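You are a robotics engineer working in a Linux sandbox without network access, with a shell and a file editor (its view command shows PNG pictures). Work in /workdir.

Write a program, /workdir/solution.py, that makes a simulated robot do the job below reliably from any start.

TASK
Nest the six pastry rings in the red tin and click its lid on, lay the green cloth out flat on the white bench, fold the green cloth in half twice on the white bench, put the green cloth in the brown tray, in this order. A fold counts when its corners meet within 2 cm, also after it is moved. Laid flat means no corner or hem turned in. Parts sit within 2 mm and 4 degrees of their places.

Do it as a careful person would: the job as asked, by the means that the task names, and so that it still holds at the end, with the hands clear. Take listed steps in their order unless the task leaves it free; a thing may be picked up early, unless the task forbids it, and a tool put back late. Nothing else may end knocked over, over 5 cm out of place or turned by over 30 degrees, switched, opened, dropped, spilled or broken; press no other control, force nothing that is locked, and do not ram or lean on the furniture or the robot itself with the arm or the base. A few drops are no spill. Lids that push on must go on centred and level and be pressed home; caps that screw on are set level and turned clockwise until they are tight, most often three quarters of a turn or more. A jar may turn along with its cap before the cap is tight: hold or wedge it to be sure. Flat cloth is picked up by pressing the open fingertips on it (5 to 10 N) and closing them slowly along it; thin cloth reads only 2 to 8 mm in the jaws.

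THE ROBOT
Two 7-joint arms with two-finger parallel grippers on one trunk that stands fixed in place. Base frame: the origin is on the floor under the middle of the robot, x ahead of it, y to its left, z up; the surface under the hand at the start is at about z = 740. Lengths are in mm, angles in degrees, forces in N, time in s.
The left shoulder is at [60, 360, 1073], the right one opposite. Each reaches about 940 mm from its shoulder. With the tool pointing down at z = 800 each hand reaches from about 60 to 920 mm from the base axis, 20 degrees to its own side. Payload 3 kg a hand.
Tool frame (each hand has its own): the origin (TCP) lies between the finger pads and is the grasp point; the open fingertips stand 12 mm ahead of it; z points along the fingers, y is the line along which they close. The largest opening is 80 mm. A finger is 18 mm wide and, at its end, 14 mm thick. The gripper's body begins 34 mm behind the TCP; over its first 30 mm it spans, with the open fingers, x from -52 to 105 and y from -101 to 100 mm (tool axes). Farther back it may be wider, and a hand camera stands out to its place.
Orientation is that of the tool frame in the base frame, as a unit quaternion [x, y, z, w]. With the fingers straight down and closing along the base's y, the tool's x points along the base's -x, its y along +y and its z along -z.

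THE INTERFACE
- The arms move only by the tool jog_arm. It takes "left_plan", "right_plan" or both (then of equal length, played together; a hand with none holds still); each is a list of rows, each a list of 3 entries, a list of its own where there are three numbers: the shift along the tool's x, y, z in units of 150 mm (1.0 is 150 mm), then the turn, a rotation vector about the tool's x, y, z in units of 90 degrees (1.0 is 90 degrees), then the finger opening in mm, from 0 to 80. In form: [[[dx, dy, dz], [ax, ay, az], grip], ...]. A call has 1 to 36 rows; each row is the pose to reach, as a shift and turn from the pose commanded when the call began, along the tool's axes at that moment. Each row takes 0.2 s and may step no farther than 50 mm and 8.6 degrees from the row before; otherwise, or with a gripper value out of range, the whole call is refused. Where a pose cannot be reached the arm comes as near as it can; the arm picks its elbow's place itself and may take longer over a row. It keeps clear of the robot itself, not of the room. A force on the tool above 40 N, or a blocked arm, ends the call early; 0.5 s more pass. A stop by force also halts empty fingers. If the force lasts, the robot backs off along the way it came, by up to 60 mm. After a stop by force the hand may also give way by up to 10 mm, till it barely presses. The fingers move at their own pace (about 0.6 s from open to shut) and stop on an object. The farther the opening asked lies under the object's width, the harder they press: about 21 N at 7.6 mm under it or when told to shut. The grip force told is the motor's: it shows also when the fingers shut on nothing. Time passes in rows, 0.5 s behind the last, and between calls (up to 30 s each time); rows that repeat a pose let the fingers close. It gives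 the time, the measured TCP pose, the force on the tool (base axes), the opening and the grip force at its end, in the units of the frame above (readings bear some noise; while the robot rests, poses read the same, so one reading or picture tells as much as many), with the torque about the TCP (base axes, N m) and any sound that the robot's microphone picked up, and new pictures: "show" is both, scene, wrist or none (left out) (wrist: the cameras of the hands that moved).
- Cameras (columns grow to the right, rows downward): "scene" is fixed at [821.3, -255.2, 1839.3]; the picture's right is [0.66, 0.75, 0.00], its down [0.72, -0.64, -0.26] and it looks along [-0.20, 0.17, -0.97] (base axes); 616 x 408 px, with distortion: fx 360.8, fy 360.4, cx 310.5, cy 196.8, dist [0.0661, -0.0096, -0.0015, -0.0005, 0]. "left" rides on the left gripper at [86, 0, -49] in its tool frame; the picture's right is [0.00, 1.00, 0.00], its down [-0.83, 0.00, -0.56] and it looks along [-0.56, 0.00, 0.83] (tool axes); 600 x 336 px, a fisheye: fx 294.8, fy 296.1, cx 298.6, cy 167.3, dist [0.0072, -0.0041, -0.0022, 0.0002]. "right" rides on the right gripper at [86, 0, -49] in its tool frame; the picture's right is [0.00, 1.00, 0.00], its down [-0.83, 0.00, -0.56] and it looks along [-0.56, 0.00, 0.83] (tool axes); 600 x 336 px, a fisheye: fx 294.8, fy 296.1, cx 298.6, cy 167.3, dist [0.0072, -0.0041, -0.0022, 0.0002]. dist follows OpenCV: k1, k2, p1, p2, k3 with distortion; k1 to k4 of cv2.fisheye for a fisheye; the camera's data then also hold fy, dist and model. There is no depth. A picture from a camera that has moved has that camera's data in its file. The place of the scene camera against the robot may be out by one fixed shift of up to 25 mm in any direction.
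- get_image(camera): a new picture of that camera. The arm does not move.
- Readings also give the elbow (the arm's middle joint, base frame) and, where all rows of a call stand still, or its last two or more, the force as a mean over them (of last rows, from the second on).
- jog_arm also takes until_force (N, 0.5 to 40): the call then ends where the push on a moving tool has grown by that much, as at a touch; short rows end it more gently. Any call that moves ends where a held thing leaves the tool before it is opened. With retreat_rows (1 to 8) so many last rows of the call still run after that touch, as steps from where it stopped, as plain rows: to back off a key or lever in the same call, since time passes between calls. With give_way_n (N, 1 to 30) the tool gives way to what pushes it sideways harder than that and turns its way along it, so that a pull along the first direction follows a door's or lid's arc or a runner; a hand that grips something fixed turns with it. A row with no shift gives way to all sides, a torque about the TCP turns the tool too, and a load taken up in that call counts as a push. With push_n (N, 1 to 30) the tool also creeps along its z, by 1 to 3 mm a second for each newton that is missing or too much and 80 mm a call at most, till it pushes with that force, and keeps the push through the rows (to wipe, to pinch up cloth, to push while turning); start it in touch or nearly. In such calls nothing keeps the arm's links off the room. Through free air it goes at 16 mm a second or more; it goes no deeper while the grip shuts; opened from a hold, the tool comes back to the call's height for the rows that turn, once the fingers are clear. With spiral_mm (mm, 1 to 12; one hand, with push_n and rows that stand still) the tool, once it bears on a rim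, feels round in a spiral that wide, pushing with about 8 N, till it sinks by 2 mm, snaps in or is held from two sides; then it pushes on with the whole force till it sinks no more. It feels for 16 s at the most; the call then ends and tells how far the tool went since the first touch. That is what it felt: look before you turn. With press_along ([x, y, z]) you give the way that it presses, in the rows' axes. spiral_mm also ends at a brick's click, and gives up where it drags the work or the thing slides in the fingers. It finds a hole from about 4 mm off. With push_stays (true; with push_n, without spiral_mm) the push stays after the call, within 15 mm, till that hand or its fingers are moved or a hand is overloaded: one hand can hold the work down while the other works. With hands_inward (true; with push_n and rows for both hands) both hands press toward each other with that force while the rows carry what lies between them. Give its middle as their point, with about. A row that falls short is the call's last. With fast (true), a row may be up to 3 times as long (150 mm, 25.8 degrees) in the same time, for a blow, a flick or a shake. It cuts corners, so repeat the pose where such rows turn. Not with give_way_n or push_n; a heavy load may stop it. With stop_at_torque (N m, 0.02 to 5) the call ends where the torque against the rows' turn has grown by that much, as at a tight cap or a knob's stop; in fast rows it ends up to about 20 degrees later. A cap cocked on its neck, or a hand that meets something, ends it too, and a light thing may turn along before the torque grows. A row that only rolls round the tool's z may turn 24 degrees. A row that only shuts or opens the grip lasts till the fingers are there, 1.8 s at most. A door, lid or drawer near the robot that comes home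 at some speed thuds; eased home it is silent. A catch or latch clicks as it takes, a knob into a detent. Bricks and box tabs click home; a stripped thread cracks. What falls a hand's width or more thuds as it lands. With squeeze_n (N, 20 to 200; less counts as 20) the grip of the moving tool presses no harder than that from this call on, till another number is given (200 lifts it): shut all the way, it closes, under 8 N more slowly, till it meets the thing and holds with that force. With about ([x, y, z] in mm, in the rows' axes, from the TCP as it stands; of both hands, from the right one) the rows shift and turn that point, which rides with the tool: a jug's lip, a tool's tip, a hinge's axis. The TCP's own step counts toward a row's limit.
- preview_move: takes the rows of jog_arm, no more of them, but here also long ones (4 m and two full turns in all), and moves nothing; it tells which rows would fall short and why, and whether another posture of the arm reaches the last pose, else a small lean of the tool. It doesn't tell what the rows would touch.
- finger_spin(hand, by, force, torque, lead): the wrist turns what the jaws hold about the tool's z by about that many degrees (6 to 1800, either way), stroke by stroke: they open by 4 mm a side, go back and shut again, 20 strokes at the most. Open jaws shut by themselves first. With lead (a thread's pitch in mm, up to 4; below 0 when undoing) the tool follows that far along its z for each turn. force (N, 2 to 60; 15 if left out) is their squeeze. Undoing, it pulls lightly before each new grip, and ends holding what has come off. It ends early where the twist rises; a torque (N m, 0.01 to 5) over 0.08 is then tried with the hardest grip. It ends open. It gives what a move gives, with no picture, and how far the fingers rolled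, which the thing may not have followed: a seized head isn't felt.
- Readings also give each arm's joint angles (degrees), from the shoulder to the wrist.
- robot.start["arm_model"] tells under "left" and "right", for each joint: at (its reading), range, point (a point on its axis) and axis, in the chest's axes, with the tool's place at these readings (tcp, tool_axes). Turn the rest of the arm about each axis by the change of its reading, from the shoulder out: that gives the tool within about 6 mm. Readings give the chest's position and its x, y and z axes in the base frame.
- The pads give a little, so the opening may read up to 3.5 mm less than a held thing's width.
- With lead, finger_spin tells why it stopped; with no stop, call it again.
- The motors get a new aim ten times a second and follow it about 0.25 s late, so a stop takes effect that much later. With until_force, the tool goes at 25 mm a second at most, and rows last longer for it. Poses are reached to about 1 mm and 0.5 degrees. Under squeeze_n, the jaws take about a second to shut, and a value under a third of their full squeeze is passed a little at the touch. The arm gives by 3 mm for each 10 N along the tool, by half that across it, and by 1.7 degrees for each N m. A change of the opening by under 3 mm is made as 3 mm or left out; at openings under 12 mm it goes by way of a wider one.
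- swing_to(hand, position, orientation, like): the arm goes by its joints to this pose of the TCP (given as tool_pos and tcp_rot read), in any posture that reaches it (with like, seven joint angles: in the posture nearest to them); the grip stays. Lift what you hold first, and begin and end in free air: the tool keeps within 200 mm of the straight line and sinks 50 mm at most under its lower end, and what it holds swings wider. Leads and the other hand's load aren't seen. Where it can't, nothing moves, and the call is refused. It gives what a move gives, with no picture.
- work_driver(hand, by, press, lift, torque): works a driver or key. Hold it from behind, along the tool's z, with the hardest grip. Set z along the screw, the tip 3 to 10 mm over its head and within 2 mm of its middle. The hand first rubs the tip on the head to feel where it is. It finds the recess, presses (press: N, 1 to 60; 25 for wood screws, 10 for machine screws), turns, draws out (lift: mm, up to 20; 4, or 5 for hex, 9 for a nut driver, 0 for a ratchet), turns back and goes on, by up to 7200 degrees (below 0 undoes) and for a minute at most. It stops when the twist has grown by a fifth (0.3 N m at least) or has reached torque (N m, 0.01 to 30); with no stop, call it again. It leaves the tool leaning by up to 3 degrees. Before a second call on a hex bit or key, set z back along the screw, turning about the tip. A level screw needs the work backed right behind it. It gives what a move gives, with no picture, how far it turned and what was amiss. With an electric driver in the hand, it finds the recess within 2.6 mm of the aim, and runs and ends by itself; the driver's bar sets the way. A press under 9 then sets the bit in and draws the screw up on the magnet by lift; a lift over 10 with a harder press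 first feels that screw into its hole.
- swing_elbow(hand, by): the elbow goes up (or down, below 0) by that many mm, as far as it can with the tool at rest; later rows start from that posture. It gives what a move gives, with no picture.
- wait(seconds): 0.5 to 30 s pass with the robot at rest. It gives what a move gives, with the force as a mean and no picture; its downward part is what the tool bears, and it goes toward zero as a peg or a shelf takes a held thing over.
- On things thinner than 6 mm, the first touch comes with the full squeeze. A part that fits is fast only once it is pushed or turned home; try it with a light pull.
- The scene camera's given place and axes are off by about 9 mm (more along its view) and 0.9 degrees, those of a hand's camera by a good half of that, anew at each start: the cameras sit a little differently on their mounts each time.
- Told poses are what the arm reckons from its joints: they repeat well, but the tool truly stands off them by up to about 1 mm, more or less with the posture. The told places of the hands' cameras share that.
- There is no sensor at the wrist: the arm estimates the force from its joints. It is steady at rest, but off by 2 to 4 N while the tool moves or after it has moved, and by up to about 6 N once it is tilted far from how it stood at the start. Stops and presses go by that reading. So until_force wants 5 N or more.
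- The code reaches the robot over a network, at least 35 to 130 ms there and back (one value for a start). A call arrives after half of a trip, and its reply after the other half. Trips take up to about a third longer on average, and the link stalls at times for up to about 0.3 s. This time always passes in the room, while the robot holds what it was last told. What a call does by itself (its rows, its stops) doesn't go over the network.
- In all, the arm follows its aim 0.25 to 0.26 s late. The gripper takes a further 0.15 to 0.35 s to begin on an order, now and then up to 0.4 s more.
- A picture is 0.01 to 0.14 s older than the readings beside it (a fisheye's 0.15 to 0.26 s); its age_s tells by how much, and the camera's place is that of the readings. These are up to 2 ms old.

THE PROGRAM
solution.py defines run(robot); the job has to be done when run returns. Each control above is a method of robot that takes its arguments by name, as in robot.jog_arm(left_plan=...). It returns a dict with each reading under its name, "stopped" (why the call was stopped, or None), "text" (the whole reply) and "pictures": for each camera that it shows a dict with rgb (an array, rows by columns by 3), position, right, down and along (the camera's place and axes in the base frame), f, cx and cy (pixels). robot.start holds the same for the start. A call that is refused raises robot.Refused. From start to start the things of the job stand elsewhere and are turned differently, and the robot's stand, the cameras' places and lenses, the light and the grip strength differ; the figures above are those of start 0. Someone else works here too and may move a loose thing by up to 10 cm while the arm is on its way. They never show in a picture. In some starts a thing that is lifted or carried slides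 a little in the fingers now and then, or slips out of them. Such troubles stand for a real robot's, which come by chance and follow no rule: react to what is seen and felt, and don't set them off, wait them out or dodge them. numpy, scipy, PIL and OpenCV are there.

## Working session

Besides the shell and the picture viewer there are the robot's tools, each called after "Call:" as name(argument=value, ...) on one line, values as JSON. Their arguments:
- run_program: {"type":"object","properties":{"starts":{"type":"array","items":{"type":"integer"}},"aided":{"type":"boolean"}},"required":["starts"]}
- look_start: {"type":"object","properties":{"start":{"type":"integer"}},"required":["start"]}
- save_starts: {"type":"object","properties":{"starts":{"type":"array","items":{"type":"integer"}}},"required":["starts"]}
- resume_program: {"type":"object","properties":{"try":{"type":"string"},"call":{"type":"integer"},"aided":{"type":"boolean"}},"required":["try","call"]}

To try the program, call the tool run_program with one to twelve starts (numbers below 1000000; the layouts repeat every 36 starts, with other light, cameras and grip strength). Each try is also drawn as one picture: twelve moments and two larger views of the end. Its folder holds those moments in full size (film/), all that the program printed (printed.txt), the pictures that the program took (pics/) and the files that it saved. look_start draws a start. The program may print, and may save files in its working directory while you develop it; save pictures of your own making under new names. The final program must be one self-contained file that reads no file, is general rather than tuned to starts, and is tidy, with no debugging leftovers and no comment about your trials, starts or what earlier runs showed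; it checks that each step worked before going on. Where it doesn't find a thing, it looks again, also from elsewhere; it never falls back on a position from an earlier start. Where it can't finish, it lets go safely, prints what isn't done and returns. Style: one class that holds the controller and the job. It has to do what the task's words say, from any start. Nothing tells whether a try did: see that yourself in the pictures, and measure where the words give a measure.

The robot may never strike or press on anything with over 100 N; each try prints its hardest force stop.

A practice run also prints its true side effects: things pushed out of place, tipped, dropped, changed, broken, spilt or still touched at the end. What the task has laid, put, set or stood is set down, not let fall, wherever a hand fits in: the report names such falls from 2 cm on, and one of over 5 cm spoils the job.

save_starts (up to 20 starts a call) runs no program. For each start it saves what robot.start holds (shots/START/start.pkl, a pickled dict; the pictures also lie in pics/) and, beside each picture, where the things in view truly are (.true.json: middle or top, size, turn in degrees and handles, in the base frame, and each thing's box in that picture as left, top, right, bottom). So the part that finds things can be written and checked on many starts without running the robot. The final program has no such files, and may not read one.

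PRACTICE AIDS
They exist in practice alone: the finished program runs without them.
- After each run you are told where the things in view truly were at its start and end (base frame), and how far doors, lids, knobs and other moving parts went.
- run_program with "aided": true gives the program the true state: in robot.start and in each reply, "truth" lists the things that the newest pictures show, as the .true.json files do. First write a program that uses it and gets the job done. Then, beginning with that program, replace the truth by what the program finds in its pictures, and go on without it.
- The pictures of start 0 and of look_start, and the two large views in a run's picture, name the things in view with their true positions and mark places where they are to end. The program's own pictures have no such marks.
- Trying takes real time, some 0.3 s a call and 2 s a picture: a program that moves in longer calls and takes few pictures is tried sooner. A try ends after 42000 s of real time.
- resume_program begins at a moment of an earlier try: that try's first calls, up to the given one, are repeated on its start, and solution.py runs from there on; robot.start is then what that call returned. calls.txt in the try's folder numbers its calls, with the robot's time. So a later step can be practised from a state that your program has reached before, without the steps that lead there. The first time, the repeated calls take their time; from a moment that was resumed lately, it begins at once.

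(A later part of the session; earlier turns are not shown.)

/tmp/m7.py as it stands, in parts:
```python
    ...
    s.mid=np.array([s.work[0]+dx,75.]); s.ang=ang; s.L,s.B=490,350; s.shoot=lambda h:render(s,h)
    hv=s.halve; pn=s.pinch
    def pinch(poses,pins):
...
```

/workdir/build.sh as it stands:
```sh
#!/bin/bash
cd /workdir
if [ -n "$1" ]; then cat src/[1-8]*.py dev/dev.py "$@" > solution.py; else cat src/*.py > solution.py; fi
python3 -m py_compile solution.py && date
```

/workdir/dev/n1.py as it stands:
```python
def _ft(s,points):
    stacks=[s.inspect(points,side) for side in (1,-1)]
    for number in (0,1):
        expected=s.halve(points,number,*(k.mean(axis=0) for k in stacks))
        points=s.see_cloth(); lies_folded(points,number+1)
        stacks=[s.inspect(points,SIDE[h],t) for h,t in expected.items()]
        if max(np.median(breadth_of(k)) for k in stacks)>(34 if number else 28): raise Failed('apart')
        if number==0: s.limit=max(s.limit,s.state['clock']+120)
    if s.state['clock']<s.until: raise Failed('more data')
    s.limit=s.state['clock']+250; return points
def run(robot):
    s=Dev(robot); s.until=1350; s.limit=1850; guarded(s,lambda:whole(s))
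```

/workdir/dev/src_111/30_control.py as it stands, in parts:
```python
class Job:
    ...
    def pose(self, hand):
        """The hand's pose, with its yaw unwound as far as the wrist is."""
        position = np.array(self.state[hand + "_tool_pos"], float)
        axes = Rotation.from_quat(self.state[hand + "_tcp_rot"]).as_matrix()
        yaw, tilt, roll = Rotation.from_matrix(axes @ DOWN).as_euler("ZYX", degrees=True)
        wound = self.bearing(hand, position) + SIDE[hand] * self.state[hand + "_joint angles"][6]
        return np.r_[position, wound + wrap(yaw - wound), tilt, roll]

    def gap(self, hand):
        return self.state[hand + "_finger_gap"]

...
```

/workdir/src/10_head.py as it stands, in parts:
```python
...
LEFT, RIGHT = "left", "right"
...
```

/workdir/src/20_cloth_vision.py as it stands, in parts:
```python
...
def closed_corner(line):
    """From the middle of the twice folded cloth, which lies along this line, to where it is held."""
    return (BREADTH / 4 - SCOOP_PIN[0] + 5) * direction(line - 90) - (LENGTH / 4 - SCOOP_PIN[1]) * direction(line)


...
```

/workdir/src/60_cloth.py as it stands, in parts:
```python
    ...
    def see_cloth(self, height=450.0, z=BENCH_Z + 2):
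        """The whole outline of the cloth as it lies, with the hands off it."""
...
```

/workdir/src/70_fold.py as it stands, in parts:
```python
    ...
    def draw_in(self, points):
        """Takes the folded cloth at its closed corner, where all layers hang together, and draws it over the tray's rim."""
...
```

```bash
cd /workdir && sed 's/^for near,by,dx,ang in .*/for near,by,dx,ang in ((320,-10,0,88),):/; s/^    hv=s.halve;/    s.T={"cloth":dict(own_corners=[[425,320,741],[425,-170,741],[775,320,741],[775,-170,741]],lies_open=1,top_z=750)}; hv=s.halve;/' /tmp/m7.py > /tmp/m10.py && cat >> /tmp/m10.py <<'EOF'
p=s.see_cloth(); s.tray.middle=p.mean(axis=0)+3.4*closed_corner(88.); s.tray.axis=88.
j=s.robot.jog_arm
def jj(**k):
    r=j(**k); s.state=r; print(np.round(s.pose(RIGHT),1).tolist(),s.gap(RIGHT),len(k['right_plan'])); return r
s.robot.jog_arm=jj
s.draw_in(p); print(s.robot.bad)
EOF
rm -f /tmp/log.txt; python3 /tmp/m10.py; grep -c . /tmp/log.txt; grep "MARK" /tmp/log.txt | cut -c1-150; grep -n "def rub" -A26 dev/src_107/60_cloth.py; grep -n "def scoop" -A22 dev/src_107/70_fold.py
```

```text
320 True True
  pinch [ 439.9 -111.   752.    -2.    -8.     0. ] [ 746.6 -121.7  752.   178.    -8.     0. ]
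  end [443.3  67.3 790.4  -2.7  -8.    4.5] [742.   56.7 790.4 177.3   8.   -4.5] [[426,128,745],[420,131,745]] [[776,116,745],[770,119,745]]
  pinch [723.  108.4 752.  -91.9  -8.    0. ] [713.6 -97.4 752.   88.1  -8.    0. ]
  end [482.3 113.7 790.4 -91.3  -8.   -4.5] [474.4 -84.1 790.4  87.5  -8.    4.5] [[442,130,745],[436,141,745],[431,141,745],[448,130,745]]
 time 173.40000000000003 bad 0 []
[591.0, -81.2, 840.0, 87.9, 0.0, 0.0] 46.0 16
[590.4, -83.6, 786.0, 87.9, 0.0, 4.0] 46.0 4
[590.4, -83.6, 764.0, 87.9, 0.0, 4.0] 46.0 1
[590.4, -83.6, 748.0, 87.9, 0.0, 4.0] 46.0 8
[571.6, -82.9, 747.2, 87.9, 0.0, 16.0] 2.4 18
[655.1, -210.9, 822.0, 88.0, -0.0, 0.0] 2.4 17
[780.4, -403.0, 767.0, 88.0, 0.0, 0.0] 2.4 19
[]
133
[16s p0] MARK inspect 1 1 est 0 P 1.00 true 0 xy 0 err [[9,6,2]]
[24s p0] MARK inspect -1 1 est 0 P 1.00 true 0 xy 0 err [[9,-6,2]]
[85s p0] MARK fold1 L[425,320,1] T-L[0,-490,0] l[775,320,1] t-l[0,-490,0] nn 490 top 10
[106s p0] MARK inspect 1 2 est 12 P 0.96 true 490 xy 490 err [[3,-190,1],[2,310,3]]
[113s p0] MARK inspect -1 2 est 11 P 0.96 true 490 xy 490 err [[1,-203,1],[2,298,3]]
[164s p0] MARK fold2 L[425,320,1] T-L[0,-490,0] l[775,320,1] t-l[0,-490,0] nn 490 top 10
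[183s p0] MARK inspect 1 4 est 21 P 0.42 true 602 xy 602 err [[16,-190,1],[10,310,3],[-349,310,4],[-336,-189,10]]
73:    def rub(self, openings, ways=None, force=7.5):
74-        """Presses the fingertips on the cloth and takes them slowly along it to these openings.
75-
76-        Given a level direction for each, the hands follow it by half of what their fingers close,
77-        so that the rest of the cloth stays where it is.
78-        """
79-        def plan(hand):
80-            now = min(self.gap(hand), 80)
81-            gaps = [self.grip[hand]] * 3 + [*np.linspace(now, openings[hand], count)] + [openings[hand]] * 2
82-            way = np.r_[ways[hand] if ways else (0, 0), 0] @ tool_axes(self.pose(hand)) / 300
83-            least = 0 if openings[hand] else 4
84-            return [[(way * (max(now, least) - max(before, least))).tolist(), [0, 0, 0], float(gap)]
85-                    for before, gap in zip([now] * 4 + gaps[3:], gaps)]
86-
87-        count = 2 + int(max(abs(self.gap(hand) - openings[hand]) for hand in openings) / (4 if ways else 9))
88-        for push in ({"push_n": force}, {}, {}):        # fingers that jam on the bench go on without the push
89-            self.jog({hand: plan(hand) for hand in openings}, **push)
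90-            if not self.state["stopped"]:
91-                break
92-            self.grip.update({hand: min(self.gap(hand), 80) for hand in openings})
93-        self.grip.update(openings)
94-
95-    def touch_down(self, poses):
96-        """From above these poses, sets the open fingertips on the cloth."""
97-        def descend(height, **options):
98-            return self.move({hand: [raised(pose, PRESS_Z + height)] for hand, pose in poses.items()}, **options)
99-
93:    def scoop(self, tip, line):
94-        """With the right hand, pins the folded cloth near its closed corner and pushes the far crease up against the pin."""
95-        back, opening, pitches = direction(line + 90), 46.0, (4.0, 15.0)
96-
97-        def pin(pose, gap):
98-            return pose[:3] + tool_axes(pose) @ [0, max(gap, 4) / 2, TIP]
99-
100-        def over(tip):
101-            return pose_at(tip + (SCOOP_PIN[0] - opening / 2) * back + SCOOP_PIN[1] * direction(line), PRESS_Z, line)
102-
103-        self.grip[RIGHT] = opening
104-        shot = self.look_from(RIGHT, self.lean(RIGHT, raised(over(tip), 840)))
105-        tip = corner_near(shot, tip, inward(line, RIGHT, 135), 30, BENCH_Z + 8).tip
106-        self.touch_down({RIGHT: turned(over(tip), direction(line), pitches[0])})
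107-        here, plan = self.pose(RIGHT), []
108-        gaps = [opening] * 3 + [*np.linspace(opening, 0, 13), 0.0, 0.0]
109-        for gap, before in zip(gaps, [opening] + gaps):
110-            pose = turned(here, direction(line), np.interp(gap, [6, opening], pitches[::-1]) - pitches[0])
111-            plan.append(self.rows(RIGHT, [shifted(pose, pin(here, opening) - pin(pose, before))])[0][:2] + [float(gap)])
112-        self.jog({RIGHT: plan}, push_n=10)
113-        self.grip[RIGHT] = 0.0
114-        self.check_hold([RIGHT], not self.state["stopped"])
115-
```

```bash
cd /workdir; ./build.sh dev/cd.py dev/h0.py dev/n0.py dev/n1.py
```

```text
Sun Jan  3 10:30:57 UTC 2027
```

Call:
run_program(starts=[122,125,130,133,134,136,138,139,141,143,110,116], aided=true)

```text
start 122: the program ran to its end; ended at 328 s after 212 calls; force stops 0; side effects: none; picture: runs/112_start122/film.png
truly, at the start (base frame, mm): red tin middle [501.0, 84.0, 750.0], turned -54.0 degrees; purple pastry ring middle [480.0, 530.0, 755.0], turned -45.0 degrees; green pastry ring middle [503.0, 332.0, 755.0], turned 155.0 degrees; yellow pastry ring middle [641.0, 435.0, 755.0], turned 102.0 degrees; orange pastry ring middle [832.0, 461.0, 755.0], turned -144.0 degrees; pink pastry ring middle [536.0, 209.0, 755.0], turned 134.0 degrees; teal pastry ring middle [831.0, 354.0, 755.0], turned -102.0 degrees; red tin lid middle [899.0, 198.0, 764.0], turned -155.0 degrees; green cloth middle [639.0, -111.0, 760.0], its own corners [[615.0, 18.0, 742.0], [692.0, -61.0, 741.0], [664.0, -163.0, 761.0], [536.0, -212.0, 741.0]], 24% lying open; white bench top [760.0, -10.0, 740.0], turned -90.0 degrees; shift tray top [620.0, -410.0, 744.0], turned -90.0 degrees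; brown tray middle [620.0, -410.0, 755.0], turned -90.0 degrees; blue tape gun middle [279.0, 965.0, 769.0], turned 0.0 degrees
truly, at the end (base frame, mm): red tin middle [501.0, 84.0, 750.0], turned -54.0 degrees; purple pastry ring middle [480.0, 530.0, 755.0], turned -45.0 degrees; green pastry ring middle [503.0, 332.0, 755.0], turned 155.0 degrees; yellow pastry ring middle [641.0, 435.0, 755.0], turned 102.0 degrees; orange pastry ring middle [832.0, 461.0, 755.0], turned -144.0 degrees; pink pastry ring middle [576.0, 192.0, 755.0], turned 125.0 degrees; teal pastry ring middle [509.0, 82.0, 756.0], turned 130.0 degrees; red tin lid middle [899.0, 198.0, 764.0], turned -155.0 degrees; green cloth middle [639.0, -111.0, 760.0], its own corners [[615.0, 18.0, 742.0], [692.0, -61.0, 741.0], [664.0, -163.0, 761.0], [536.0, -212.0, 741.0]], 24% lying open; white bench top [760.0, -10.0, 740.0], turned -90.0 degrees; shift tray top [620.0, -410.0, 744.0], turned -90.0 degrees; brown tray middle [620.0, -410.0, 755.0], turned -90.0 degrees
Not done: nesting the rings and closing the tin, because the pink ring did not go into its seat.
Not done: folding the cloth and putting it in the tray.
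end [[-77,79,2],[0,0,1],[-28,-102,21],[-156,-151,1]] at [692. -61.] nn 139 all 243 top 73

start 125: the program ran to its end; ended at 1878 s after 928 calls; force stops 1, the hardest at 40 N; side effects: none; picture: runs/112_start125/film.png
truly, at the start (base frame, mm): red tin middle [662.0, 167.0, 750.0], turned 34.0 degrees; purple pastry ring middle [465.0, 347.0, 755.0], turned 125.0 degrees; green pastry ring middle [414.0, 252.0, 755.0], turned -157.0 degrees; yellow pastry ring middle [532.0, 232.0, 755.0], turned -66.0 degrees; orange pastry ring middle [385.0, 436.0, 755.0], turned -105.0 degrees; pink pastry ring middle [367.0, 183.0, 755.0], turned -168.0 degrees; teal pastry ring middle [654.0, 371.0, 755.0], turned 36.0 degrees; red tin lid middle [815.0, 284.0, 764.0], turned 55.0 degrees; green cloth middle [546.0, -72.0, 763.0], its own corners [[466.0, 26.0, 741.0], [587.0, -7.0, 741.0], [623.0, -44.0, 758.0], [479.0, -134.0, 741.0]], 22% lying open; white bench top [660.0, -10.0, 740.0], turned -90.0 degrees; shift tray top [520.0, -410.0, 744.0], turned -90.0 degrees; brown tray middle [520.0, -410.0, 755.0], turned -90.0 degrees
truly, at the end (base frame, mm): red tin middle [730.0, 543.0, 750.0], turned 34.0 degrees; red tin lid middle [730.0, 543.0, 774.0], turned 45.0 degrees; green cloth middle [516.0, 82.0, 745.0], its own corners [[665.0, 187.0, 745.0], [528.0, 311.0, 741.0], [707.0, -37.0, 750.0], [423.0, -206.0, 743.0]], 54% lying open; white bench top [660.0, -10.0, 740.0], turned -90.0 degrees; shift tray top [520.0, -410.0, 744.0], turned -90.0 degrees; brown tray middle [520.0, -410.0, 755.0], turned -90.0 degrees
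RuntimeError: dev time limit

start 130: the program ran to its end; ended at 1878 s after 861 calls; force stops 1, the hardest at 63 N; side effects: none; picture: runs/112_start130/film.png
truly, at the start (base frame, mm): red tin middle [503.0, 194.0, 750.0], turned 45.0 degrees; purple pastry ring middle [414.0, 324.0, 755.0], turned 25.0 degrees; green pastry ring middle [650.0, 71.0, 755.0], turned 79.0 degrees; yellow pastry ring middle [521.0, 435.0, 755.0], turned -141.0 degrees; orange pastry ring middle [432.0, 441.0, 755.0], turned 52.0 degrees; pink pastry ring middle [508.0, 64.0, 755.0], turned -120.0 degrees; teal pastry ring middle [613.0, 252.0, 755.0], turned 89.0 degrees; red tin lid middle [711.0, 371.0, 764.0], turned 74.0 degrees; green cloth middle [590.0, -193.0, 760.0], its own corners [[497.0, -97.0, 741.0], [613.0, -99.0, 741.0], [645.0, -190.0, 779.0], [543.0, -330.0, 741.0]], 25% lying open; white bench top [660.0, -110.0, 740.0], turned -90.0 degrees; shift tray top [520.0, -510.0, 744.0], turned -90.0 degrees; brown tray middle [520.0, -510.0, 755.0], turned -90.0 degrees
truly, at the end (base frame, mm): red tin middle [731.0, 442.0, 750.0], turned 45.0 degrees; red tin lid middle [731.0, 442.0, 774.0], turned 53.0 degrees; green cloth middle [611.0, 36.0, 742.0], its own corners [[429.0, -207.0, 741.0], [764.0, -188.0, 765.0], [793.0, 280.0, 748.0], [446.0, 288.0, 741.0]], 97% lying open; white bench top [660.0, -110.0, 740.0], turned -90.0 degrees; brown tray middle [520.0, -510.0, 755.0], turned -90.0 degrees
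RuntimeError: dev time limit

start 133: the program ran to its end; ended at 1864 s after 884 calls; force stops 1, the hardest at 45 N; side effects: none; picture: runs/112_start133/film.png
truly, at the start (base frame, mm): red tin middle [382.0, 334.0, 750.0], turned -20.0 degrees; purple pastry ring middle [524.0, 542.0, 755.0], turned 37.0 degrees; green pastry ring middle [607.0, 235.0, 755.0], turned -15.0 degrees; yellow pastry ring middle [649.0, 418.0, 755.0], turned 37.0 degrees; orange pastry ring middle [506.0, 276.0, 755.0], turned -171.0 degrees; pink pastry ring middle [505.0, 176.0, 755.0], turned -79.0 degrees; teal pastry ring middle [397.0, 207.0, 755.0], turned -130.0 degrees; red tin lid middle [704.0, 138.0, 764.0], turned 177.0 degrees; green cloth middle [612.0, -39.0, 762.0], its own corners [[576.0, 83.0, 741.0], [676.0, 42.0, 741.0], [665.0, -49.0, 759.0], [508.0, -156.0, 745.0]], 25% lying open; white bench top [660.0, -10.0, 740.0], turned -90.0 degrees; shift tray top [520.0, -410.0, 744.0], turned -90.0 degrees; brown tray middle [520.0, -410.0, 755.0], turned -90.0 degrees
truly, at the end (base frame, mm): red tin middle [732.0, 540.0, 750.0], turned -20.0 degrees; red tin lid middle [732.0, 540.0, 774.0], turned -168.0 degrees; green cloth middle [615.0, 99.0, 743.0], its own corners [[470.0, 361.0, 745.0], [809.0, 301.0, 744.0], [753.0, -158.0, 750.0], [465.0, -119.0, 757.0]], 88% lying open; white bench top [660.0, -10.0, 740.0], turned -90.0 degrees; shift tray top [520.0, -410.0, 744.0], turned -90.0 degrees; brown tray middle [520.0, -410.0, 755.0], turned -90.0 degrees
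RuntimeError: dev time limit

start 134: the program ran to its end; ended at 1883 s after 912 calls; force stops 0; side effects: none; picture: runs/112_start134/film.png
truly, at the start (base frame, mm): red tin middle [620.0, 66.0, 750.0], turned -136.0 degrees; purple pastry ring middle [370.0, 247.0, 755.0], turned -86.0 degrees; green pastry ring middle [378.0, 425.0, 755.0], turned 129.0 degrees; yellow pastry ring middle [426.0, 131.0, 755.0], turned -138.0 degrees; orange pastry ring middle [639.0, 377.0, 755.0], turned 84.0 degrees; pink pastry ring middle [333.0, 333.0, 755.0], turned 12.0 degrees; teal pastry ring middle [434.0, 349.0, 755.0], turned 164.0 degrees; red tin lid middle [732.0, 119.0, 764.0], turned 106.0 degrees; green cloth middle [502.0, -156.0, 762.0], its own corners [[449.0, -40.0, 741.0], [541.0, -93.0, 741.0], [560.0, -193.0, 769.0], [427.0, -215.0, 756.0]], 23% lying open; white bench top [610.0, -60.0, 740.0], turned -90.0 degrees; shift tray top [470.0, -460.0, 744.0], turned -90.0 degrees
truly, at the end (base frame, mm): red tin middle [731.0, 490.0, 750.0], turned -132.0 degrees; red tin lid middle [731.0, 490.0, 774.0], turned 102.0 degrees; green cloth middle [600.0, 21.0, 744.0], its own corners [[754.0, 34.0, 762.0], [478.0, 133.0, 744.0], [445.0, 164.0, 746.0], [775.0, 111.0, 759.0]], 49% lying open; white bench top [610.0, -60.0, 740.0], turned -90.0 degrees; shift tray top [470.0, -460.0, 744.0], turned -90.0 degrees; brown tray middle [470.0, -460.0, 755.0], turned -90.0 degrees
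RuntimeError: dev time limit

start 136: the program ran to its end; ended at 1928 s after 911 calls; force stops 0; side effects: none; picture: runs/112_start136/film.png
truly, at the start (base frame, mm): red tin middle [381.0, 181.0, 750.0], turned -67.0 degrees; purple pastry ring middle [424.0, 448.0, 755.0], turned 142.0 degrees; green pastry ring middle [488.0, 117.0, 755.0], turned -179.0 degrees; yellow pastry ring middle [546.0, 493.0, 755.0], turned 10.0 degrees; orange pastry ring middle [502.0, 213.0, 755.0], turned 118.0 degrees; pink pastry ring middle [596.0, 158.0, 755.0], turned -27.0 degrees; teal pastry ring middle [486.0, 377.0, 755.0], turned 167.0 degrees; red tin lid middle [731.0, 213.0, 764.0], turned -155.0 degrees; green cloth middle [690.0, -23.0, 759.0], its own corners [[606.0, 88.0, 741.0], [717.0, 71.0, 741.0], [737.0, -57.0, 770.0], [658.0, -157.0, 741.0]], 25% lying open; white bench top [710.0, -10.0, 740.0], turned -90.0 degrees; shift tray top [570.0, -410.0, 744.0], turned -90.0 degrees; brown tray middle [570.0, -410.0, 755.0], turned -90.0 degrees
truly, at the end (base frame, mm): red tin middle [730.0, 543.0, 750.0], turned -66.0 degrees; red tin lid middle [730.0, 543.0, 774.0], turned -168.0 degrees; green cloth middle [623.0, 59.0, 744.0], its own corners [[450.0, -184.0, 749.0], [771.0, -159.0, 757.0], [784.0, 312.0, 747.0], [530.0, 219.0, 741.0]], 84% lying open; white bench top [710.0, -10.0, 740.0], turned -90.0 degrees; shift tray top [570.0, -410.0, 744.0], turned -90.0 degrees; brown tray middle [570.0, -410.0, 755.0], turned -90.0 degrees
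RuntimeError: dev time limit

start 138: the program ran to its end; ended at 1860 s after 926 calls; force stops 0; side effects: none; picture: runs/112_start138/film.png
truly, at the start (base frame, mm): red tin middle [715.0, 437.0, 750.0], turned 98.0 degrees; purple pastry ring middle [603.0, 327.0, 755.0], turned 84.0 degrees; green pastry ring middle [693.0, 311.0, 755.0], turned -96.0 degrees; yellow pastry ring middle [634.0, 28.0, 755.0], turned -144.0 degrees; orange pastry ring middle [507.0, 212.0, 755.0], turned -19.0 degrees; pink pastry ring middle [584.0, 420.0, 755.0], turned -41.0 degrees; teal pastry ring middle [710.0, 20.0, 755.0], turned 37.0 degrees; red tin lid middle [863.0, 238.0, 764.0], turned 41.0 degrees; green cloth middle [702.0, -144.0, 763.0], its own corners [[665.0, -19.0, 741.0], [754.0, -98.0, 741.0], [753.0, -175.0, 761.0], [626.0, -224.0, 759.0]], 20% lying open; white bench top [760.0, -110.0, 740.0], turned -90.0 degrees; shift tray top [620.0, -510.0, 744.0], turned -90.0 degrees; brown tray middle [620.0, -510.0, 755.0], turned -90.0 degrees
truly, at the end (base frame, mm): red tin middle [717.0, 437.0, 750.0], turned 98.0 degrees; red tin lid middle [717.0, 437.0, 774.0], turned -138.0 degrees; green cloth middle [643.0, -26.0, 743.0], its own corners [[814.0, 116.0, 741.0], [469.0, 98.0, 756.0], [464.0, -8.0, 744.0], [817.0, 1.0, 746.0]], 51% lying open; white bench top [760.0, -110.0, 740.0], turned -90.0 degrees; shift tray top [620.0, -510.0, 744.0], turned -90.0 degrees
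RuntimeError: dev time limit

start 139: the program ran to its end; ended at 2186 s after 1023 calls; force stops 1, the hardest at 40 N; side effects: none; picture: runs/112_start139/film.png
truly, at the start (base frame, mm): red tin middle [768.0, 213.0, 750.0], turned 151.0 degrees; purple pastry ring middle [633.0, 281.0, 755.0], turned 65.0 degrees; green pastry ring middle [480.0, 381.0, 755.0], turned 46.0 degrees; yellow pastry ring middle [441.0, 467.0, 755.0], turned -27.0 degrees; orange pastry ring middle [413.0, 303.0, 755.0], turned 173.0 degrees; pink pastry ring middle [424.0, 189.0, 755.0], turned 12.0 degrees; teal pastry ring middle [610.0, 108.0, 755.0], turned -171.0 degrees; red tin lid middle [714.0, 92.0, 764.0], turned 172.0 degrees; green cloth middle [557.0, -54.0, 759.0], its own corners [[461.0, 36.0, 741.0], [581.0, 21.0, 741.0], [619.0, -39.0, 747.0], [495.0, -157.0, 741.0]], 23% lying open; white bench top [660.0, -10.0, 740.0], turned -90.0 degrees; shift tray top [520.0, -410.0, 744.0], turned -90.0 degrees; brown tray middle [520.0, -410.0, 755.0], turned -90.0 degrees
truly, at the end (base frame, mm): red tin middle [730.0, 541.0, 750.0], turned 151.0 degrees; red tin lid middle [730.0, 541.0, 774.0], turned -177.0 degrees; green cloth middle [494.0, 26.0, 746.0], its own corners [[448.0, 317.0, 751.0], [658.0, 145.0, 741.0], [475.0, -282.0, 741.0], [620.0, -39.0, 741.0]], 47% lying open; white bench top [660.0, -10.0, 740.0], turned -90.0 degrees; shift tray top [520.0, -410.0, 744.0], turned -90.0 degrees; brown tray middle [520.0, -410.0, 755.0], turned -90.0 degrees
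RuntimeError: dev time limit

start 141: the program ran to its end; ended at 1508 s after 794 calls; force stops 0; side effects: none; picture: runs/112_start141/film.png
truly, at the start (base frame, mm): red tin middle [708.0, 102.0, 750.0], turned -107.0 degrees; purple pastry ring middle [460.0, 306.0, 755.0], turned -98.0 degrees; green pastry ring middle [636.0, 347.0, 755.0], turned -150.0 degrees; yellow pastry ring middle [726.0, 373.0, 755.0], turned -133.0 degrees; orange pastry ring middle [457.0, 470.0, 755.0], turned -74.0 degrees; pink pastry ring middle [445.0, 115.0, 755.0], turned -66.0 degrees; teal pastry ring middle [608.0, 133.0, 755.0], turned 83.0 degrees; red tin lid middle [724.0, 204.0, 764.0], turned -3.0 degrees; green cloth middle [633.0, -114.0, 762.0], its own corners [[583.0, 3.0, 741.0], [685.0, -64.0, 741.0], [709.0, -104.0, 749.0], [570.0, -204.0, 758.0]], 20% lying open; white bench top [710.0, -60.0, 740.0], turned -90.0 degrees; shift tray top [570.0, -460.0, 744.0], turned -90.0 degrees; brown tray middle [570.0, -460.0, 755.0], turned -90.0 degrees
truly, at the end (base frame, mm): red tin middle [709.0, 102.0, 750.0], turned -107.0 degrees; red tin lid middle [709.0, 102.0, 774.0], turned -11.0 degrees; green cloth middle [554.0, -452.0, 749.0], its own corners [[681.0, -363.0, 753.0], [668.0, -351.0, 753.0], [550.0, -361.0, 747.0], [564.0, -373.0, 749.0]], 25% lying open; white bench top [710.0, -60.0, 740.0], turned -90.0 degrees; shift tray top [573.0, -458.0, 744.0], turned -89.0 degrees; brown tray middle [573.0, -458.0, 755.0], turned -89.0 degrees
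end [[131,-2,13],[118,10,13],[0,0,7],[14,-12,9]] at [ 550. -361.] nn 19 all 131 top 32

start 143: the program ran to its end; ended at 1850 s after 888 calls; force stops 1, the hardest at 40 N; side effects: none; picture: runs/112_start143/film.png
truly, at the start (base frame, mm): red tin middle [689.0, 497.0, 750.0], turned 40.0 degrees; purple pastry ring middle [746.0, 297.0, 755.0], turned -64.0 degrees; green pastry ring middle [566.0, 472.0, 755.0], turned 162.0 degrees; yellow pastry ring middle [573.0, 300.0, 755.0], turned -31.0 degrees; orange pastry ring middle [481.0, 263.0, 755.0], turned -83.0 degrees; pink pastry ring middle [489.0, 97.0, 755.0], turned -126.0 degrees; teal pastry ring middle [558.0, 238.0, 755.0], turned -48.0 degrees; red tin lid middle [776.0, 175.0, 764.0], turned -114.0 degrees; green cloth middle [719.0, -46.0, 760.0], its own corners [[651.0, 74.0, 741.0], [751.0, 13.0, 741.0], [761.0, -91.0, 769.0], [665.0, -155.0, 745.0]], 25% lying open; white bench top [760.0, -10.0, 740.0], turned -90.0 degrees; shift tray top [620.0, -410.0, 744.0], turned -90.0 degrees
truly, at the end (base frame, mm): red tin middle [729.0, 541.0, 750.0], turned 40.0 degrees; red tin lid middle [729.0, 541.0, 774.0], turned -87.0 degrees; green cloth middle [634.0, 75.0, 742.0], its own corners [[455.0, -172.0, 742.0], [802.0, -162.0, 752.0], [806.0, 324.0, 742.0], [474.0, 308.0, 754.0]], 96% lying open; white bench top [760.0, -10.0, 740.0], turned -90.0 degrees; shift tray top [620.0, -410.0, 744.0], turned -90.0 degrees; brown tray middle [620.0, -410.0, 755.0], turned -90.0 degrees
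RuntimeError: dev time limit

start 110: the program ran to its end; ended at 1891 s after 920 calls; force stops 1, the hardest at 70 N; side effects: none; picture: runs/112_start110/film.png
truly, at the start (base frame, mm): red tin middle [715.0, 245.0, 750.0], turned 105.0 degrees; purple pastry ring middle [713.0, 379.0, 755.0], turned -5.0 degrees; green pastry ring middle [658.0, 91.0, 755.0], turned -176.0 degrees; yellow pastry ring middle [704.0, 484.0, 755.0], turned 20.0 degrees; orange pastry ring middle [573.0, 330.0, 755.0], turned -91.0 degrees; pink pastry ring middle [531.0, 128.0, 755.0], turned -32.0 degrees; teal pastry ring middle [776.0, 333.0, 755.0], turned -62.0 degrees; red tin lid middle [821.0, 197.0, 764.0], turned 88.0 degrees; green cloth middle [741.0, -102.0, 760.0], its own corners [[642.0, -7.0, 741.0], [759.0, -34.0, 741.0], [800.0, -105.0, 771.0], [659.0, -190.0, 747.0]], 25% lying open; white bench top [810.0, -60.0, 740.0], turned -90.0 degrees; shift tray top [670.0, -460.0, 744.0], turned -90.0 degrees; brown tray middle [670.0, -460.0, 755.0], turned -90.0 degrees
truly, at the end (base frame, mm): red tin middle [729.0, 492.0, 750.0], turned 105.0 degrees; red tin lid middle [729.0, 492.0, 774.0], turned 93.0 degrees; green cloth middle [649.0, 64.0, 743.0], its own corners [[806.0, -195.0, 741.0], [461.0, -163.0, 741.0], [488.0, 325.0, 748.0], [838.0, 283.0, 741.0]], 95% lying open; white bench top [810.0, -60.0, 740.0], turned -90.0 degrees; shift tray top [670.0, -460.0, 744.0], turned -90.0 degrees; brown tray middle [670.0, -460.0, 755.0], turned -90.0 degrees
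RuntimeError: dev time limit

start 116: the program ran to its end; ended at 1972 s after 833 calls; force stops 32, the hardest at 677 N; side effects: none; picture: runs/112_start116/film.png
truly, at the start (base frame, mm): red tin middle [446.0, 350.0, 750.0], turned -89.0 degrees; purple pastry ring middle [483.0, 218.0, 755.0], turned -175.0 degrees; green pastry ring middle [335.0, 204.0, 755.0], turned -122.0 degrees; yellow pastry ring middle [364.0, 282.0, 755.0], turned -171.0 degrees; orange pastry ring middle [395.0, 98.0, 755.0], turned 82.0 degrees; pink pastry ring middle [564.0, -20.0, 755.0], turned 43.0 degrees; teal pastry ring middle [269.0, -36.0, 755.0], turned 161.0 degrees; red tin lid middle [586.0, 233.0, 764.0], turned -155.0 degrees; green cloth middle [456.0, -120.0, 761.0], its own corners [[361.0, -23.0, 741.0], [478.0, -52.0, 741.0], [509.0, -163.0, 788.0], [399.0, -263.0, 747.0]], 26% lying open; white bench top [560.0, -110.0, 740.0], turned -90.0 degrees; shift tray top [420.0, -510.0, 744.0], turned -90.0 degrees; brown tray middle [420.0, -510.0, 755.0], turned -90.0 degrees
truly, at the end (base frame, mm): red tin middle [731.0, 445.0, 750.0], turned -89.0 degrees; red tin lid middle [731.0, 445.0, 774.0], turned -142.0 degrees; green cloth middle [595.0, -5.0, 752.0], its own corners [[589.0, -102.0, 743.0], [623.0, -279.0, 741.0], [669.0, 126.0, 747.0], [619.0, 261.0, 752.0]], 29% lying open; white bench top [560.0, -110.0, 740.0], turned -90.0 degrees; brown tray middle [420.0, -510.0, 755.0], turned -90.0 degrees
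RuntimeError: dev time limit
```

```bash
cd /workdir; for d in runs/112_*; do echo "== ${d#runs/}"; grep -h "MARK" $d/log.txt | grep -v "inspect -\?1 1 \|MARK tin" | sed 's/MARK //; s/own .* nn/nn/' | cut -c1-135; done
```

```text
== 112_start110
[584s p68] flat nn 353 all 610 open 0.96 top 756
[632s p80] REDO the corners of the cloth are not where they should be
[933s p95] flat nn 352 all 602 open 0.95 top 754
[1017s p115] fold1 L[460,113,1] T-L[-9,-138,6] l[809,93,1] t-l[-4,-112,7] nn 138 top 18
[1045s p119] inspect 1 2 est 12 P 0.95 true 138 xy 138 err [[-2,-11,1],[9,138,-3]]
[1054s p122] inspect -1 2 est 7 P 1.00 true 112 xy 112 err [[-4,0,1],[4,112,-4]]
[1109s p131] fold2 L[467,114,1] T[-24,-142,3] t[-19,-118,3] l[113,-33,5] all 175 top 68
[1128s p135] inspect 1 4 est 48 P 0.00 true 151 xy 143 err [[7,-11,1],[31,135,42],[43,109,51],[-54,24,5]]
[1128s p135] REDO apart
[1596s p156] flat nn 349 all 611 open 0.97 top 756
[1642s p168] REDO the corners of the cloth are not where they should be
== 112_start116
== 112_start122
[328s p59] end [[-77,79,2],[0,0,1],[-28,-102,21],[-156,-151,1]] at [692. -61.] nn 139 all 243 top 73
== 112_start125
[503s p59] flat nn 354 all 602 open 0.94 top 766
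[587s p79] fold1 L[469,151,1] T-L[1,-138,4] l[818,107,1] t-l[6,-118,3] nn 138 top 22
[612s p83] inspect 1 2 est 5 P 0.99 true 138 xy 138 err [[1,-2,1],[-1,138,-1]]
[620s p86] inspect -1 2 est 8 P 1.00 true 118 xy 118 err [[-1,-5,1],[-6,118,0]]
[676s p95] fold2 L[479,160,1] T[-6,-138,6] t[41,-203,15] l[123,-41,3] all 208 top 34
[694s p99] inspect 1 4 est 16 P 0.82 true 208 xy 207 err [[7,-5,1],[8,136,-3],[-42,202,-10],[-112,35,6]]
[694s p99] REDO more data
[1563s p140] flat nn 350 all 607 open 0.96 top 752
[1651s p160] fold1 L[402,85,9] T-L[-15,-106,-6] l[746,101,3] t-l[-5,-115,3] nn 115 top 27
[1672s p164] inspect 1 2 est 7 P 1.00 true 107 xy 107 err [[3,-1,-6],[16,107,4]]
[1680s p167] inspect -1 2 est 6 P 1.00 true 115 xy 115 err [[-2,-1,-1],[5,115,-1]]
[1741s p176] fold2 L[416,83,8] T[-14,-109,-5] t[76,-115,26] l[78,7,0] all 148 top 39
[1762s p180] inspect 1 4 est 38 P 0.00 true 148 xy 148 err [[4,0,-5],[13,109,2],[-60,117,-27],[-42,-4,3]]
[1762s p180] REDO apart
== 112_start130
[1237s p89] flat nn 351 all 590 open 0.98 top 758
[1322s p109] fold1 L[428,109,1] T-L[6,-99,10] l[778,106,7] t-l[-20,-96,0] nn 100 top 18
[1343s p113] inspect 1 2 est 54 P 0.00 true 100 xy 99 err [[0,1,1],[-11,46,0]]
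[1351s p116] inspect -1 2 est 51 P 0.00 true 98 xy 98 err [[0,0,-5],[11,47,6]]
[1351s p116] REDO apart
== 112_start133
[670s p67] flat nn 351 all 605 open 0.96 top 756
[723s p81] REDO the hands were held up
[926s p94] flat nn 345 all 603 open 0.96 top 754
[1018s p114] fold1 L[470,133,10] T-L[-19,-134,8] l[812,90,1] t-l[-18,-90,5] nn 136 top 18
[1040s p118] inspect 1 2 est 7 P 1.00 true 136 xy 135 err [[1,-5,-8],[18,132,-11]]
[1049s p121] inspect -1 2 est 52 P 0.00 true 92 xy 92 err [[-5,-1,1],[0,41,3]]
[1049s p121] REDO apart
== 112_start134
[785s p70] flat nn 346 all 603 open 0.97 top 758
[871s p90] fold1 L[363,125,13] T-L[-22,-95,6] l[709,115,4] t-l[-25,-129,6] nn 132 top 19
[894s p94] inspect 1 2 est 8 P 0.84 true 98 xy 98 err [[-1,1,-11],[20,87,-11]]
[902s p97] inspect -1 2 est 55 P 0.00 true 132 xy 131 err [[-3,0,-2],[8,77,-2]]
[902s p97] REDO apart
[1210s p114] flat nn 346 all 597 open 0.95 top 761
[1295s p134] fold1 L[374,125,13] T-L[5,-76,11] l[719,114,1] t-l[-12,-92,9] nn 93 top 24
[1316s p138] inspect 1 2 est 56 P 0.00 true 77 xy 76 err [[-1,2,-11],[-21,26,-15]]
[1324s p141] inspect -1 2 est 51 P 0.00 true 93 xy 93 err [[-3,0,1],[-1,43,0]]
[1324s p141] REDO apart
[1762s p163] flat nn 345 all 605 open 0.96 top 759
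[1846s p183] fold1 L[445,164,6] T-L[33,-31,-2] l[775,111,19] t-l[-21,-77,3] nn 80 top 27
[1870s p187] inspect 1 2 est 46 P 0.01 true 45 xy 45 err [[-1,-1,-2],[-32,-9,5]]
[1878s p190] inspect -1 2 est 48 P 0.00 true 80 xy 80 err [[6,8,-17],[18,36,-13]]
[1878s p190] REDO apart
== 112_start136
[633s p66] flat nn 351 all 606 open 0.94 top 759
[718s p86] fold1 L[415,139,2] T-L[-1,-97,19] l[763,98,6] t-l[-6,-72,9] nn 99 top 21
[741s p90] inspect 1 2 est 53 P 0.01 true 99 xy 97 err [[1,0,0],[-5,45,-12]]
[749s p93] inspect -1 2 est 44 P 0.20 true 73 xy 72 err [[-1,0,-3],[-1,38,-7]]
[749s p93] REDO apart
[1184s p113] flat nn 342 all 609 open 0.98 top 752
[1266s p133] fold1 L[438,141,1] T-L[14,-82,15] l[778,94,12] t-l[7,-61,-3] nn 85 top 18
[1290s p137] inspect 1 2 est 6 P 1.00 true 85 xy 83 err [[2,0,1],[-13,82,-11]]
[1298s p140] inspect -1 2 est 37 P 0.00 true 61 xy 61 err [[3,5,-10],[-3,28,-4]]
[1298s p140] REDO apart
== 112_start138
[602s p63] flat nn 353 all 609 open 0.97 top 754
[687s p83] fold1 L[437,111,3] T-L[25,-124,6] l[789,119,1] t-l[21,-88,9] nn 127 top 18
[714s p87] inspect 1 2 est 10 P 0.98 true 127 xy 126 err [[7,-2,-1],[-26,125,-4]]
[722s p90] inspect -1 2 est 46 P 0.30 true 91 xy 90 err [[-2,-5,1],[-21,61,-3]]
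[722s p90] REDO apart
[1207s p115] flat nn 351 all 611 open 0.96 top 756
[1294s p135] fold1 L[499,92,16] T-L[-7,-69,-11] l[840,92,2] t-l[0,-106,5] nn 106 top 18
[1322s p139] inspect 1 2 est 41 P 0.00 true 70 xy 69 err [[-4,7,-13],[-1,35,3]]
[1331s p142] inspect -1 2 est 10 P 0.77 true 106 xy 106 err [[-1,-4,0],[-2,95,-1]]
[1331s p142] REDO apart
[1773s p164] flat nn 346 all 611 open 0.98 top 755
[1860s p184] fold1 L[469,98,16] T-L[-5,-106,-12] l[814,116,1] t-l[3,-115,5] nn 115 top 18
== 112_start139
[706s p67] flat nn 354 all 606 open 0.96 top 757
[790s p87] fold1 L[460,107,16] T-L[-21,-102,-8] l[799,113,1] t-l[-6,-138,5] nn 138 top 17
[810s p91] inspect 1 2 est 64 P 0.08 true 104 xy 104 err [[1,6,-14],[8,51,0]]
[818s p94] inspect -1 2 est 9 P 1.00 true 138 xy 138 err [[-4,-7,1],[6,137,-1]]
[818s p94] REDO apart
[1540s p129] flat nn 349 all 610 open 0.96 top 753
[1623s p149] fold1 L[404,85,6] T-L[2,-139,3] l[749,109,1] t-l[-3,-90,4] nn 139 top 20
[1647s p153] inspect 1 2 est 6 P 1.00 true 139 xy 139 err [[2,-3,-4],[-2,139,-4]]
[1655s p156] inspect -1 2 est 49 P 0.04 true 90 xy 90 err [[-2,0,1],[-3,43,5]]
[1655s p156] REDO apart
== 112_start141
[642s p76] flat nn 343 all 598 open 0.96 top 755
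[726s p96] fold1 L[438,127,4] T-L[-5,-107,15] l[784,93,11] t-l[-12,-129,-1] nn 130 top 19
[749s p100] inspect 1 2 est 7 P 1.00 true 108 xy 107 err [[1,-4,-2],[5,108,-14]]
[757s p103] inspect -1 2 est 9 P 1.00 true 130 xy 130 err [[-4,-3,-8],[12,129,-1]]
[817s p112] fold2 L[443,133,3] T[-17,-106,17] t[25,-157,25] l[59,-56,41] all 161 top 44
[838s p116] inspect 1 4 est 57 P 0.00 true 161 xy 159 err [[6,-4,-2],[18,106,-16],[9,151,-21],[-6,45,-34]]
[838s p116] REDO apart
[1208s p132] flat nn 339 all 596 open 0.95 top 761
[1294s p152] fold1 L[437,135,17] T-L[-13,-111,4] l[773,97,11] t-l[-16,-121,1] nn 122 top 21
[1319s p156] inspect 1 2 est 10 P 1.00 true 112 xy 112 err [[-4,0,-14],[11,114,-11]]
[1328s p159] inspect -1 2 est 11 P 0.99 true 122 xy 122 err [[-5,-3,-8],[15,121,-1]]
[1384s p168] fold2 L[448,134,9] T[-21,-115,-4] t[-38,-120,-8] l[-17,-6,2] all 126 top 26
[1405s p172] inspect 1 4 est 20 P 0.53 true 126 xy 126 err [[-8,-4,-6],[10,115,0],[21,117,7],[15,3,1]]
[1466s p178] stowed L[592,-219,13] T[-10,-117,-4] t[-24,-130,-6] l[-14,-11,0] all 132 top 32
[1508s p183] end [[131,-2,13],[118,10,13],[0,0,7],[14,-12,9]] at [ 550. -361.] nn 19 all 131 top 32
== 112_start143
[544s p57] flat nn 354 all 611 open 0.98 top 748
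[592s p67] REDO the hands were held up
[868s p80] flat nn 353 all 605 open 0.97 top 756
[960s p100] fold1 L[494,85,5] T-L[5,-110,-1] l[846,95,11] t-l[-9,-94,9] nn 110 top 20
[988s p104] inspect 1 2 est 6 P 1.00 true 110 xy 110 err [[4,-1,-3],[-5,110,1]]
[997s p107] inspect -1 2 est 17 P 0.54 true 95 xy 94 err [[-1,-19,-7],[10,89,-10]]
[1057s p116] fold2 L[502,85,4] T[7,-111,2] t[43,-96,36] l[113,-5,8] all 150 top 40
[1076s p120] inspect 1 4 est 57 P 0.00 true 150 xy 150 err [[8,0,-1],[-7,109,-1],[-4,99,-31],[-57,2,-1]]
[1076s p120] REDO apart
```

```bash
cd /workdir && grep -h "END real" runs/112_*/log.txt | tr '\n' ' '; ls -l --time-style=full-iso runs/112_start139/film.png; grep -h "pinch \|pinched\|released\|ironed\|touch\|plan\|  !" runs/112_start125/log.txt | awk -F'[[s]' '$2>500 && $2<680' | cut -c1-170; echo; grep -h "pinch \|ends\|ironed\|touch\|variant" runs/107_start90/log.txt | awk -F'[[s]' '$2>1030 && $2<1200' | cut -c1-170; grep -n "def iron" -A14 dev/src_107/60_cloth.py; grep -n "for behind" -B3 -A3 dev/src_107/70_fold.py
```

```text
[1891s p179] END real 11398 [1972s p108] END real 13426 [328s p60] END real 530 [1878s p183] END real 11166 [1878s p138] END real 11449 [1864s p154] END real 10537 [1883s p190] END real 10361 [1928s p167] END real 10715 [1860s p184] END real 9882 [2186s p174] END real 12832 [1508s p184] END real 7744 [1850s p153] END real 10452 -rw-r--r-- 1 agent agent 1363809 1970-01-01 00:00:00.000000000 +0000 runs/112_start139/film.png
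[521s p66] plan 0 178 167
[537s p68] touch left z 755.1 Fz -1 right z 755.0 Fz 1
[543s p68] pinch left [446.9 -71.4 754.5  -2.3  -8.1   0. ] Fz 11 gap 10.1 right [752.9 -84.4 754.4 177.2  -7.6  -0. ] Fz 11 gap 2.7
[543s p69]   pinched L[446,331,1] T-L[-23,-421,0] l[782,294,1] t-l[-6,-395,0] nn 422 top 26
[561s p76]   released L[470,162,1] T-L[1,-143,3] l[817,113,1] t-l[-1,-126,8] nn 143 top 27
[567s p76] touch left z 757.0 Fz 1 right z 756.7 Fz 1
[574s p77]   ironed L[467,155,1] T-L[3,-138,3] l[817,111,1] t-l[4,-117,4] nn 138 top 22
[580s p77] touch left z 758.6 Fz 1 right z 759.4 Fz 1
[587s p78]   ironed L[469,151,1] T-L[1,-138,4] l[818,107,1] t-l[6,-118,3] nn 138 top 22
[620s p86] plan 1 82 0
[634s p88] touch left z 755.9 Fz 1 right z 755.7 Fz 1
[640s p88] pinch left [729.9  96.3 754.6 -97.3  -8.1   0.2] Fz 10 gap 2.7 right [ 698.2 -115.1  755.3   82.4   -7.9   -0.7] Fz 8 gap 4.2
[640s p89]   pinched L[474,154,1] T-L[1,-139,4] l[759,113,1] t-l[42,-145,0] nn 151 top 34
[650s p92]   released L[465,159,1] T[0,-138,5] t[157,-171,24] l[128,-19,4] all 233 top 37
[656s p92] touch left z 757.4 Fz 1 right z 759.1 Fz 2
[663s p93]   ironed L[473,160,1] T[-3,-138,5] t[99,-198,7] l[129,-33,3] all 221 top 39
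[669s p93] touch left z 758.7 Fz 3 right z 758.6 Fz 1
[676s p94]   ironed L[479,160,1] T[-6,-138,6] t[41,-203,15] l[123,-41,3] all 208 top 34

[1034s p110] MARK variant 0 48.0 64.0
[1046s p114]   ends [ 445.6 -236.2] [ 786.3 -225.7] gaps 64.2 63.5 L[438,251,6] T-L[9,-490,-5] l[786,250,1] t-l[4,-475,5] nn 490 top 15
[1052s p114] touch left z 755.2 Fz 2 right z 755.3 Fz 1
[1063s p114] pinch left [ 467.3 -160.6  754.9    1.2   -8.1   -0.3] Fz 11 gap 3.4 right [ 764.4 -149.3  754.8  181.4    8.4    0.2] Fz 10 gap 9.9
[1068s p117]   ends [445.2 105. ] [791.8  99.9] gaps 3.1 8.4 L[446,105,6] T-L[-3,-279,112] l[791,95,1] t-l[-11,-280,110] nn 301 top 160
[1072s p120]   ends [444.6 105. ] [792.4  99.9] gaps 3.1 8.4 L[446,105,6] T-L[1,-149,27] l[791,95,1] t-l[-7,-149,24] nn 151 top 74
[1075s p123]   ends [444.3 104.3] [793.7 100.1] gaps 3.1 8.4 L[446,106,6] T-L[-1,-124,4] l[791,95,1] t-l[-2,-125,3] nn 125 top 41
[1086s p123] touch left z 756.0 Fz 2 right z 755.9 Fz -0
[1095s p124]   ironed L[444,105,6] T-L[10,-13,7] l[793,98,1] t-l[-7,-20,23] nn 31 top 24
[1101s p124] touch left z 756.1 Fz 1 right z 756.2 Fz -0
[1113s p125]   ironed L[443,102,6] T-L[5,-11,1] l[795,100,1] t-l[-5,-8,18] nn 20 top 19
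[1124s p128] MARK variant 1 52.5 74.0
[1132s p131]   ends [796.8 105. ] [ 796.3 -144.8] gaps 73.5 73.8 L[443,102,6] T-L[5,-11,1] l[795,100,1] t-l[-5,-8,18] nn 20 top 19
[1137s p131] touch left z 756.4 Fz 2 right z 756.1 Fz -1
[1143s p131] pinch left [711.   81.2 755.8 -90.   -8.1   0. ] Fz 10 gap 4.3 right [ 711.6 -121.8  755.6   89.8   -8.1   -0.6] Fz 10 gap 4.0
[1147s p133]   ends [449.2 102.8] [ 445.7 -143. ] gaps 4.3 3.7 L[448,100,6] T[5,-11,1] t[132,-5,24] l[131,2,26] all 134 top 66
[1149s p135]   ends [447.7 103.9] [ 444.2 -141.9] gaps 4.3 3.7 L[448,101,6] T[4,-11,1] t[111,-5,11] l[109,2,13] all 112 top 52
[1165s p135] touch left z 758.7 Fz 2 right z 757.7 Fz 1
[1173s p136]   ironed L[449,103,4] T[1,-15,5] t[2,-7,0] l[64,-6,7] all 65 top 34
[1180s p136] touch left z 758.6 Fz 3 right z 758.2 Fz 0
[1188s p137]   ironed L[449,100,3] T[1,-14,4] t[2,-3,1] l[13,-2,16] all 21 top 20
184:    def iron(self, poses, way):
185-        """Unrolls a flap: at each pose one finger pins the cloth while the other, a little raised, strokes this way."""
186-        poses = {hand: turned(pose, across(way), -1.5) for hand, pose in poses.items()}
187-        self.grip.update(dict.fromkeys(poses, 0.0))
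188-        self.move({hand: [raised(pose, PRESS_Z + 48)] for hand, pose in poses.items()}, speed=150, dwell=2)
189-        self.touch_down(poses)
190-        self.rub(dict.fromkeys(poses, 80.0), dict.fromkeys(poses, -way), 10.0)
191-        self.lift_hands(poses, 40)
192-
193-    def smooth_corners(self):
194-        """Lets go of two corners and strokes them outward."""
195-        poses = {hand: shifted(self.pinch_pose(hand, self.pose(hand)[:2], self.pose(hand)[3]), UP) for hand in HANDS}
196-        self.move({hand: [shifted(pose, 6 * UP), pose] for hand, pose in poses.items()}, speed=20)
197-        self.fingers(HANDS, 16, 32, 48, 48)
198-        self.move({hand: [shifted(pose, -14 * direction(pose[3]))] for hand, pose in poses.items()}, speed=30)
67-                base = self.seen_corners(fold, shots, base, -fold.way, reach)
68-        self.fingers(HANDS, 15, 30, 40, 40)
69-        self.lift_hands(HANDS, 50)
70:        for behind in (50, 5):
71-            self.iron(self.hem_poses(fold, base, -flap - behind, 26), fold.onward)
72-        self.cloth = sum(base.values()) / 2 - (BREADTH if number else LENGTH) / 4 * fold.onward
73-
```

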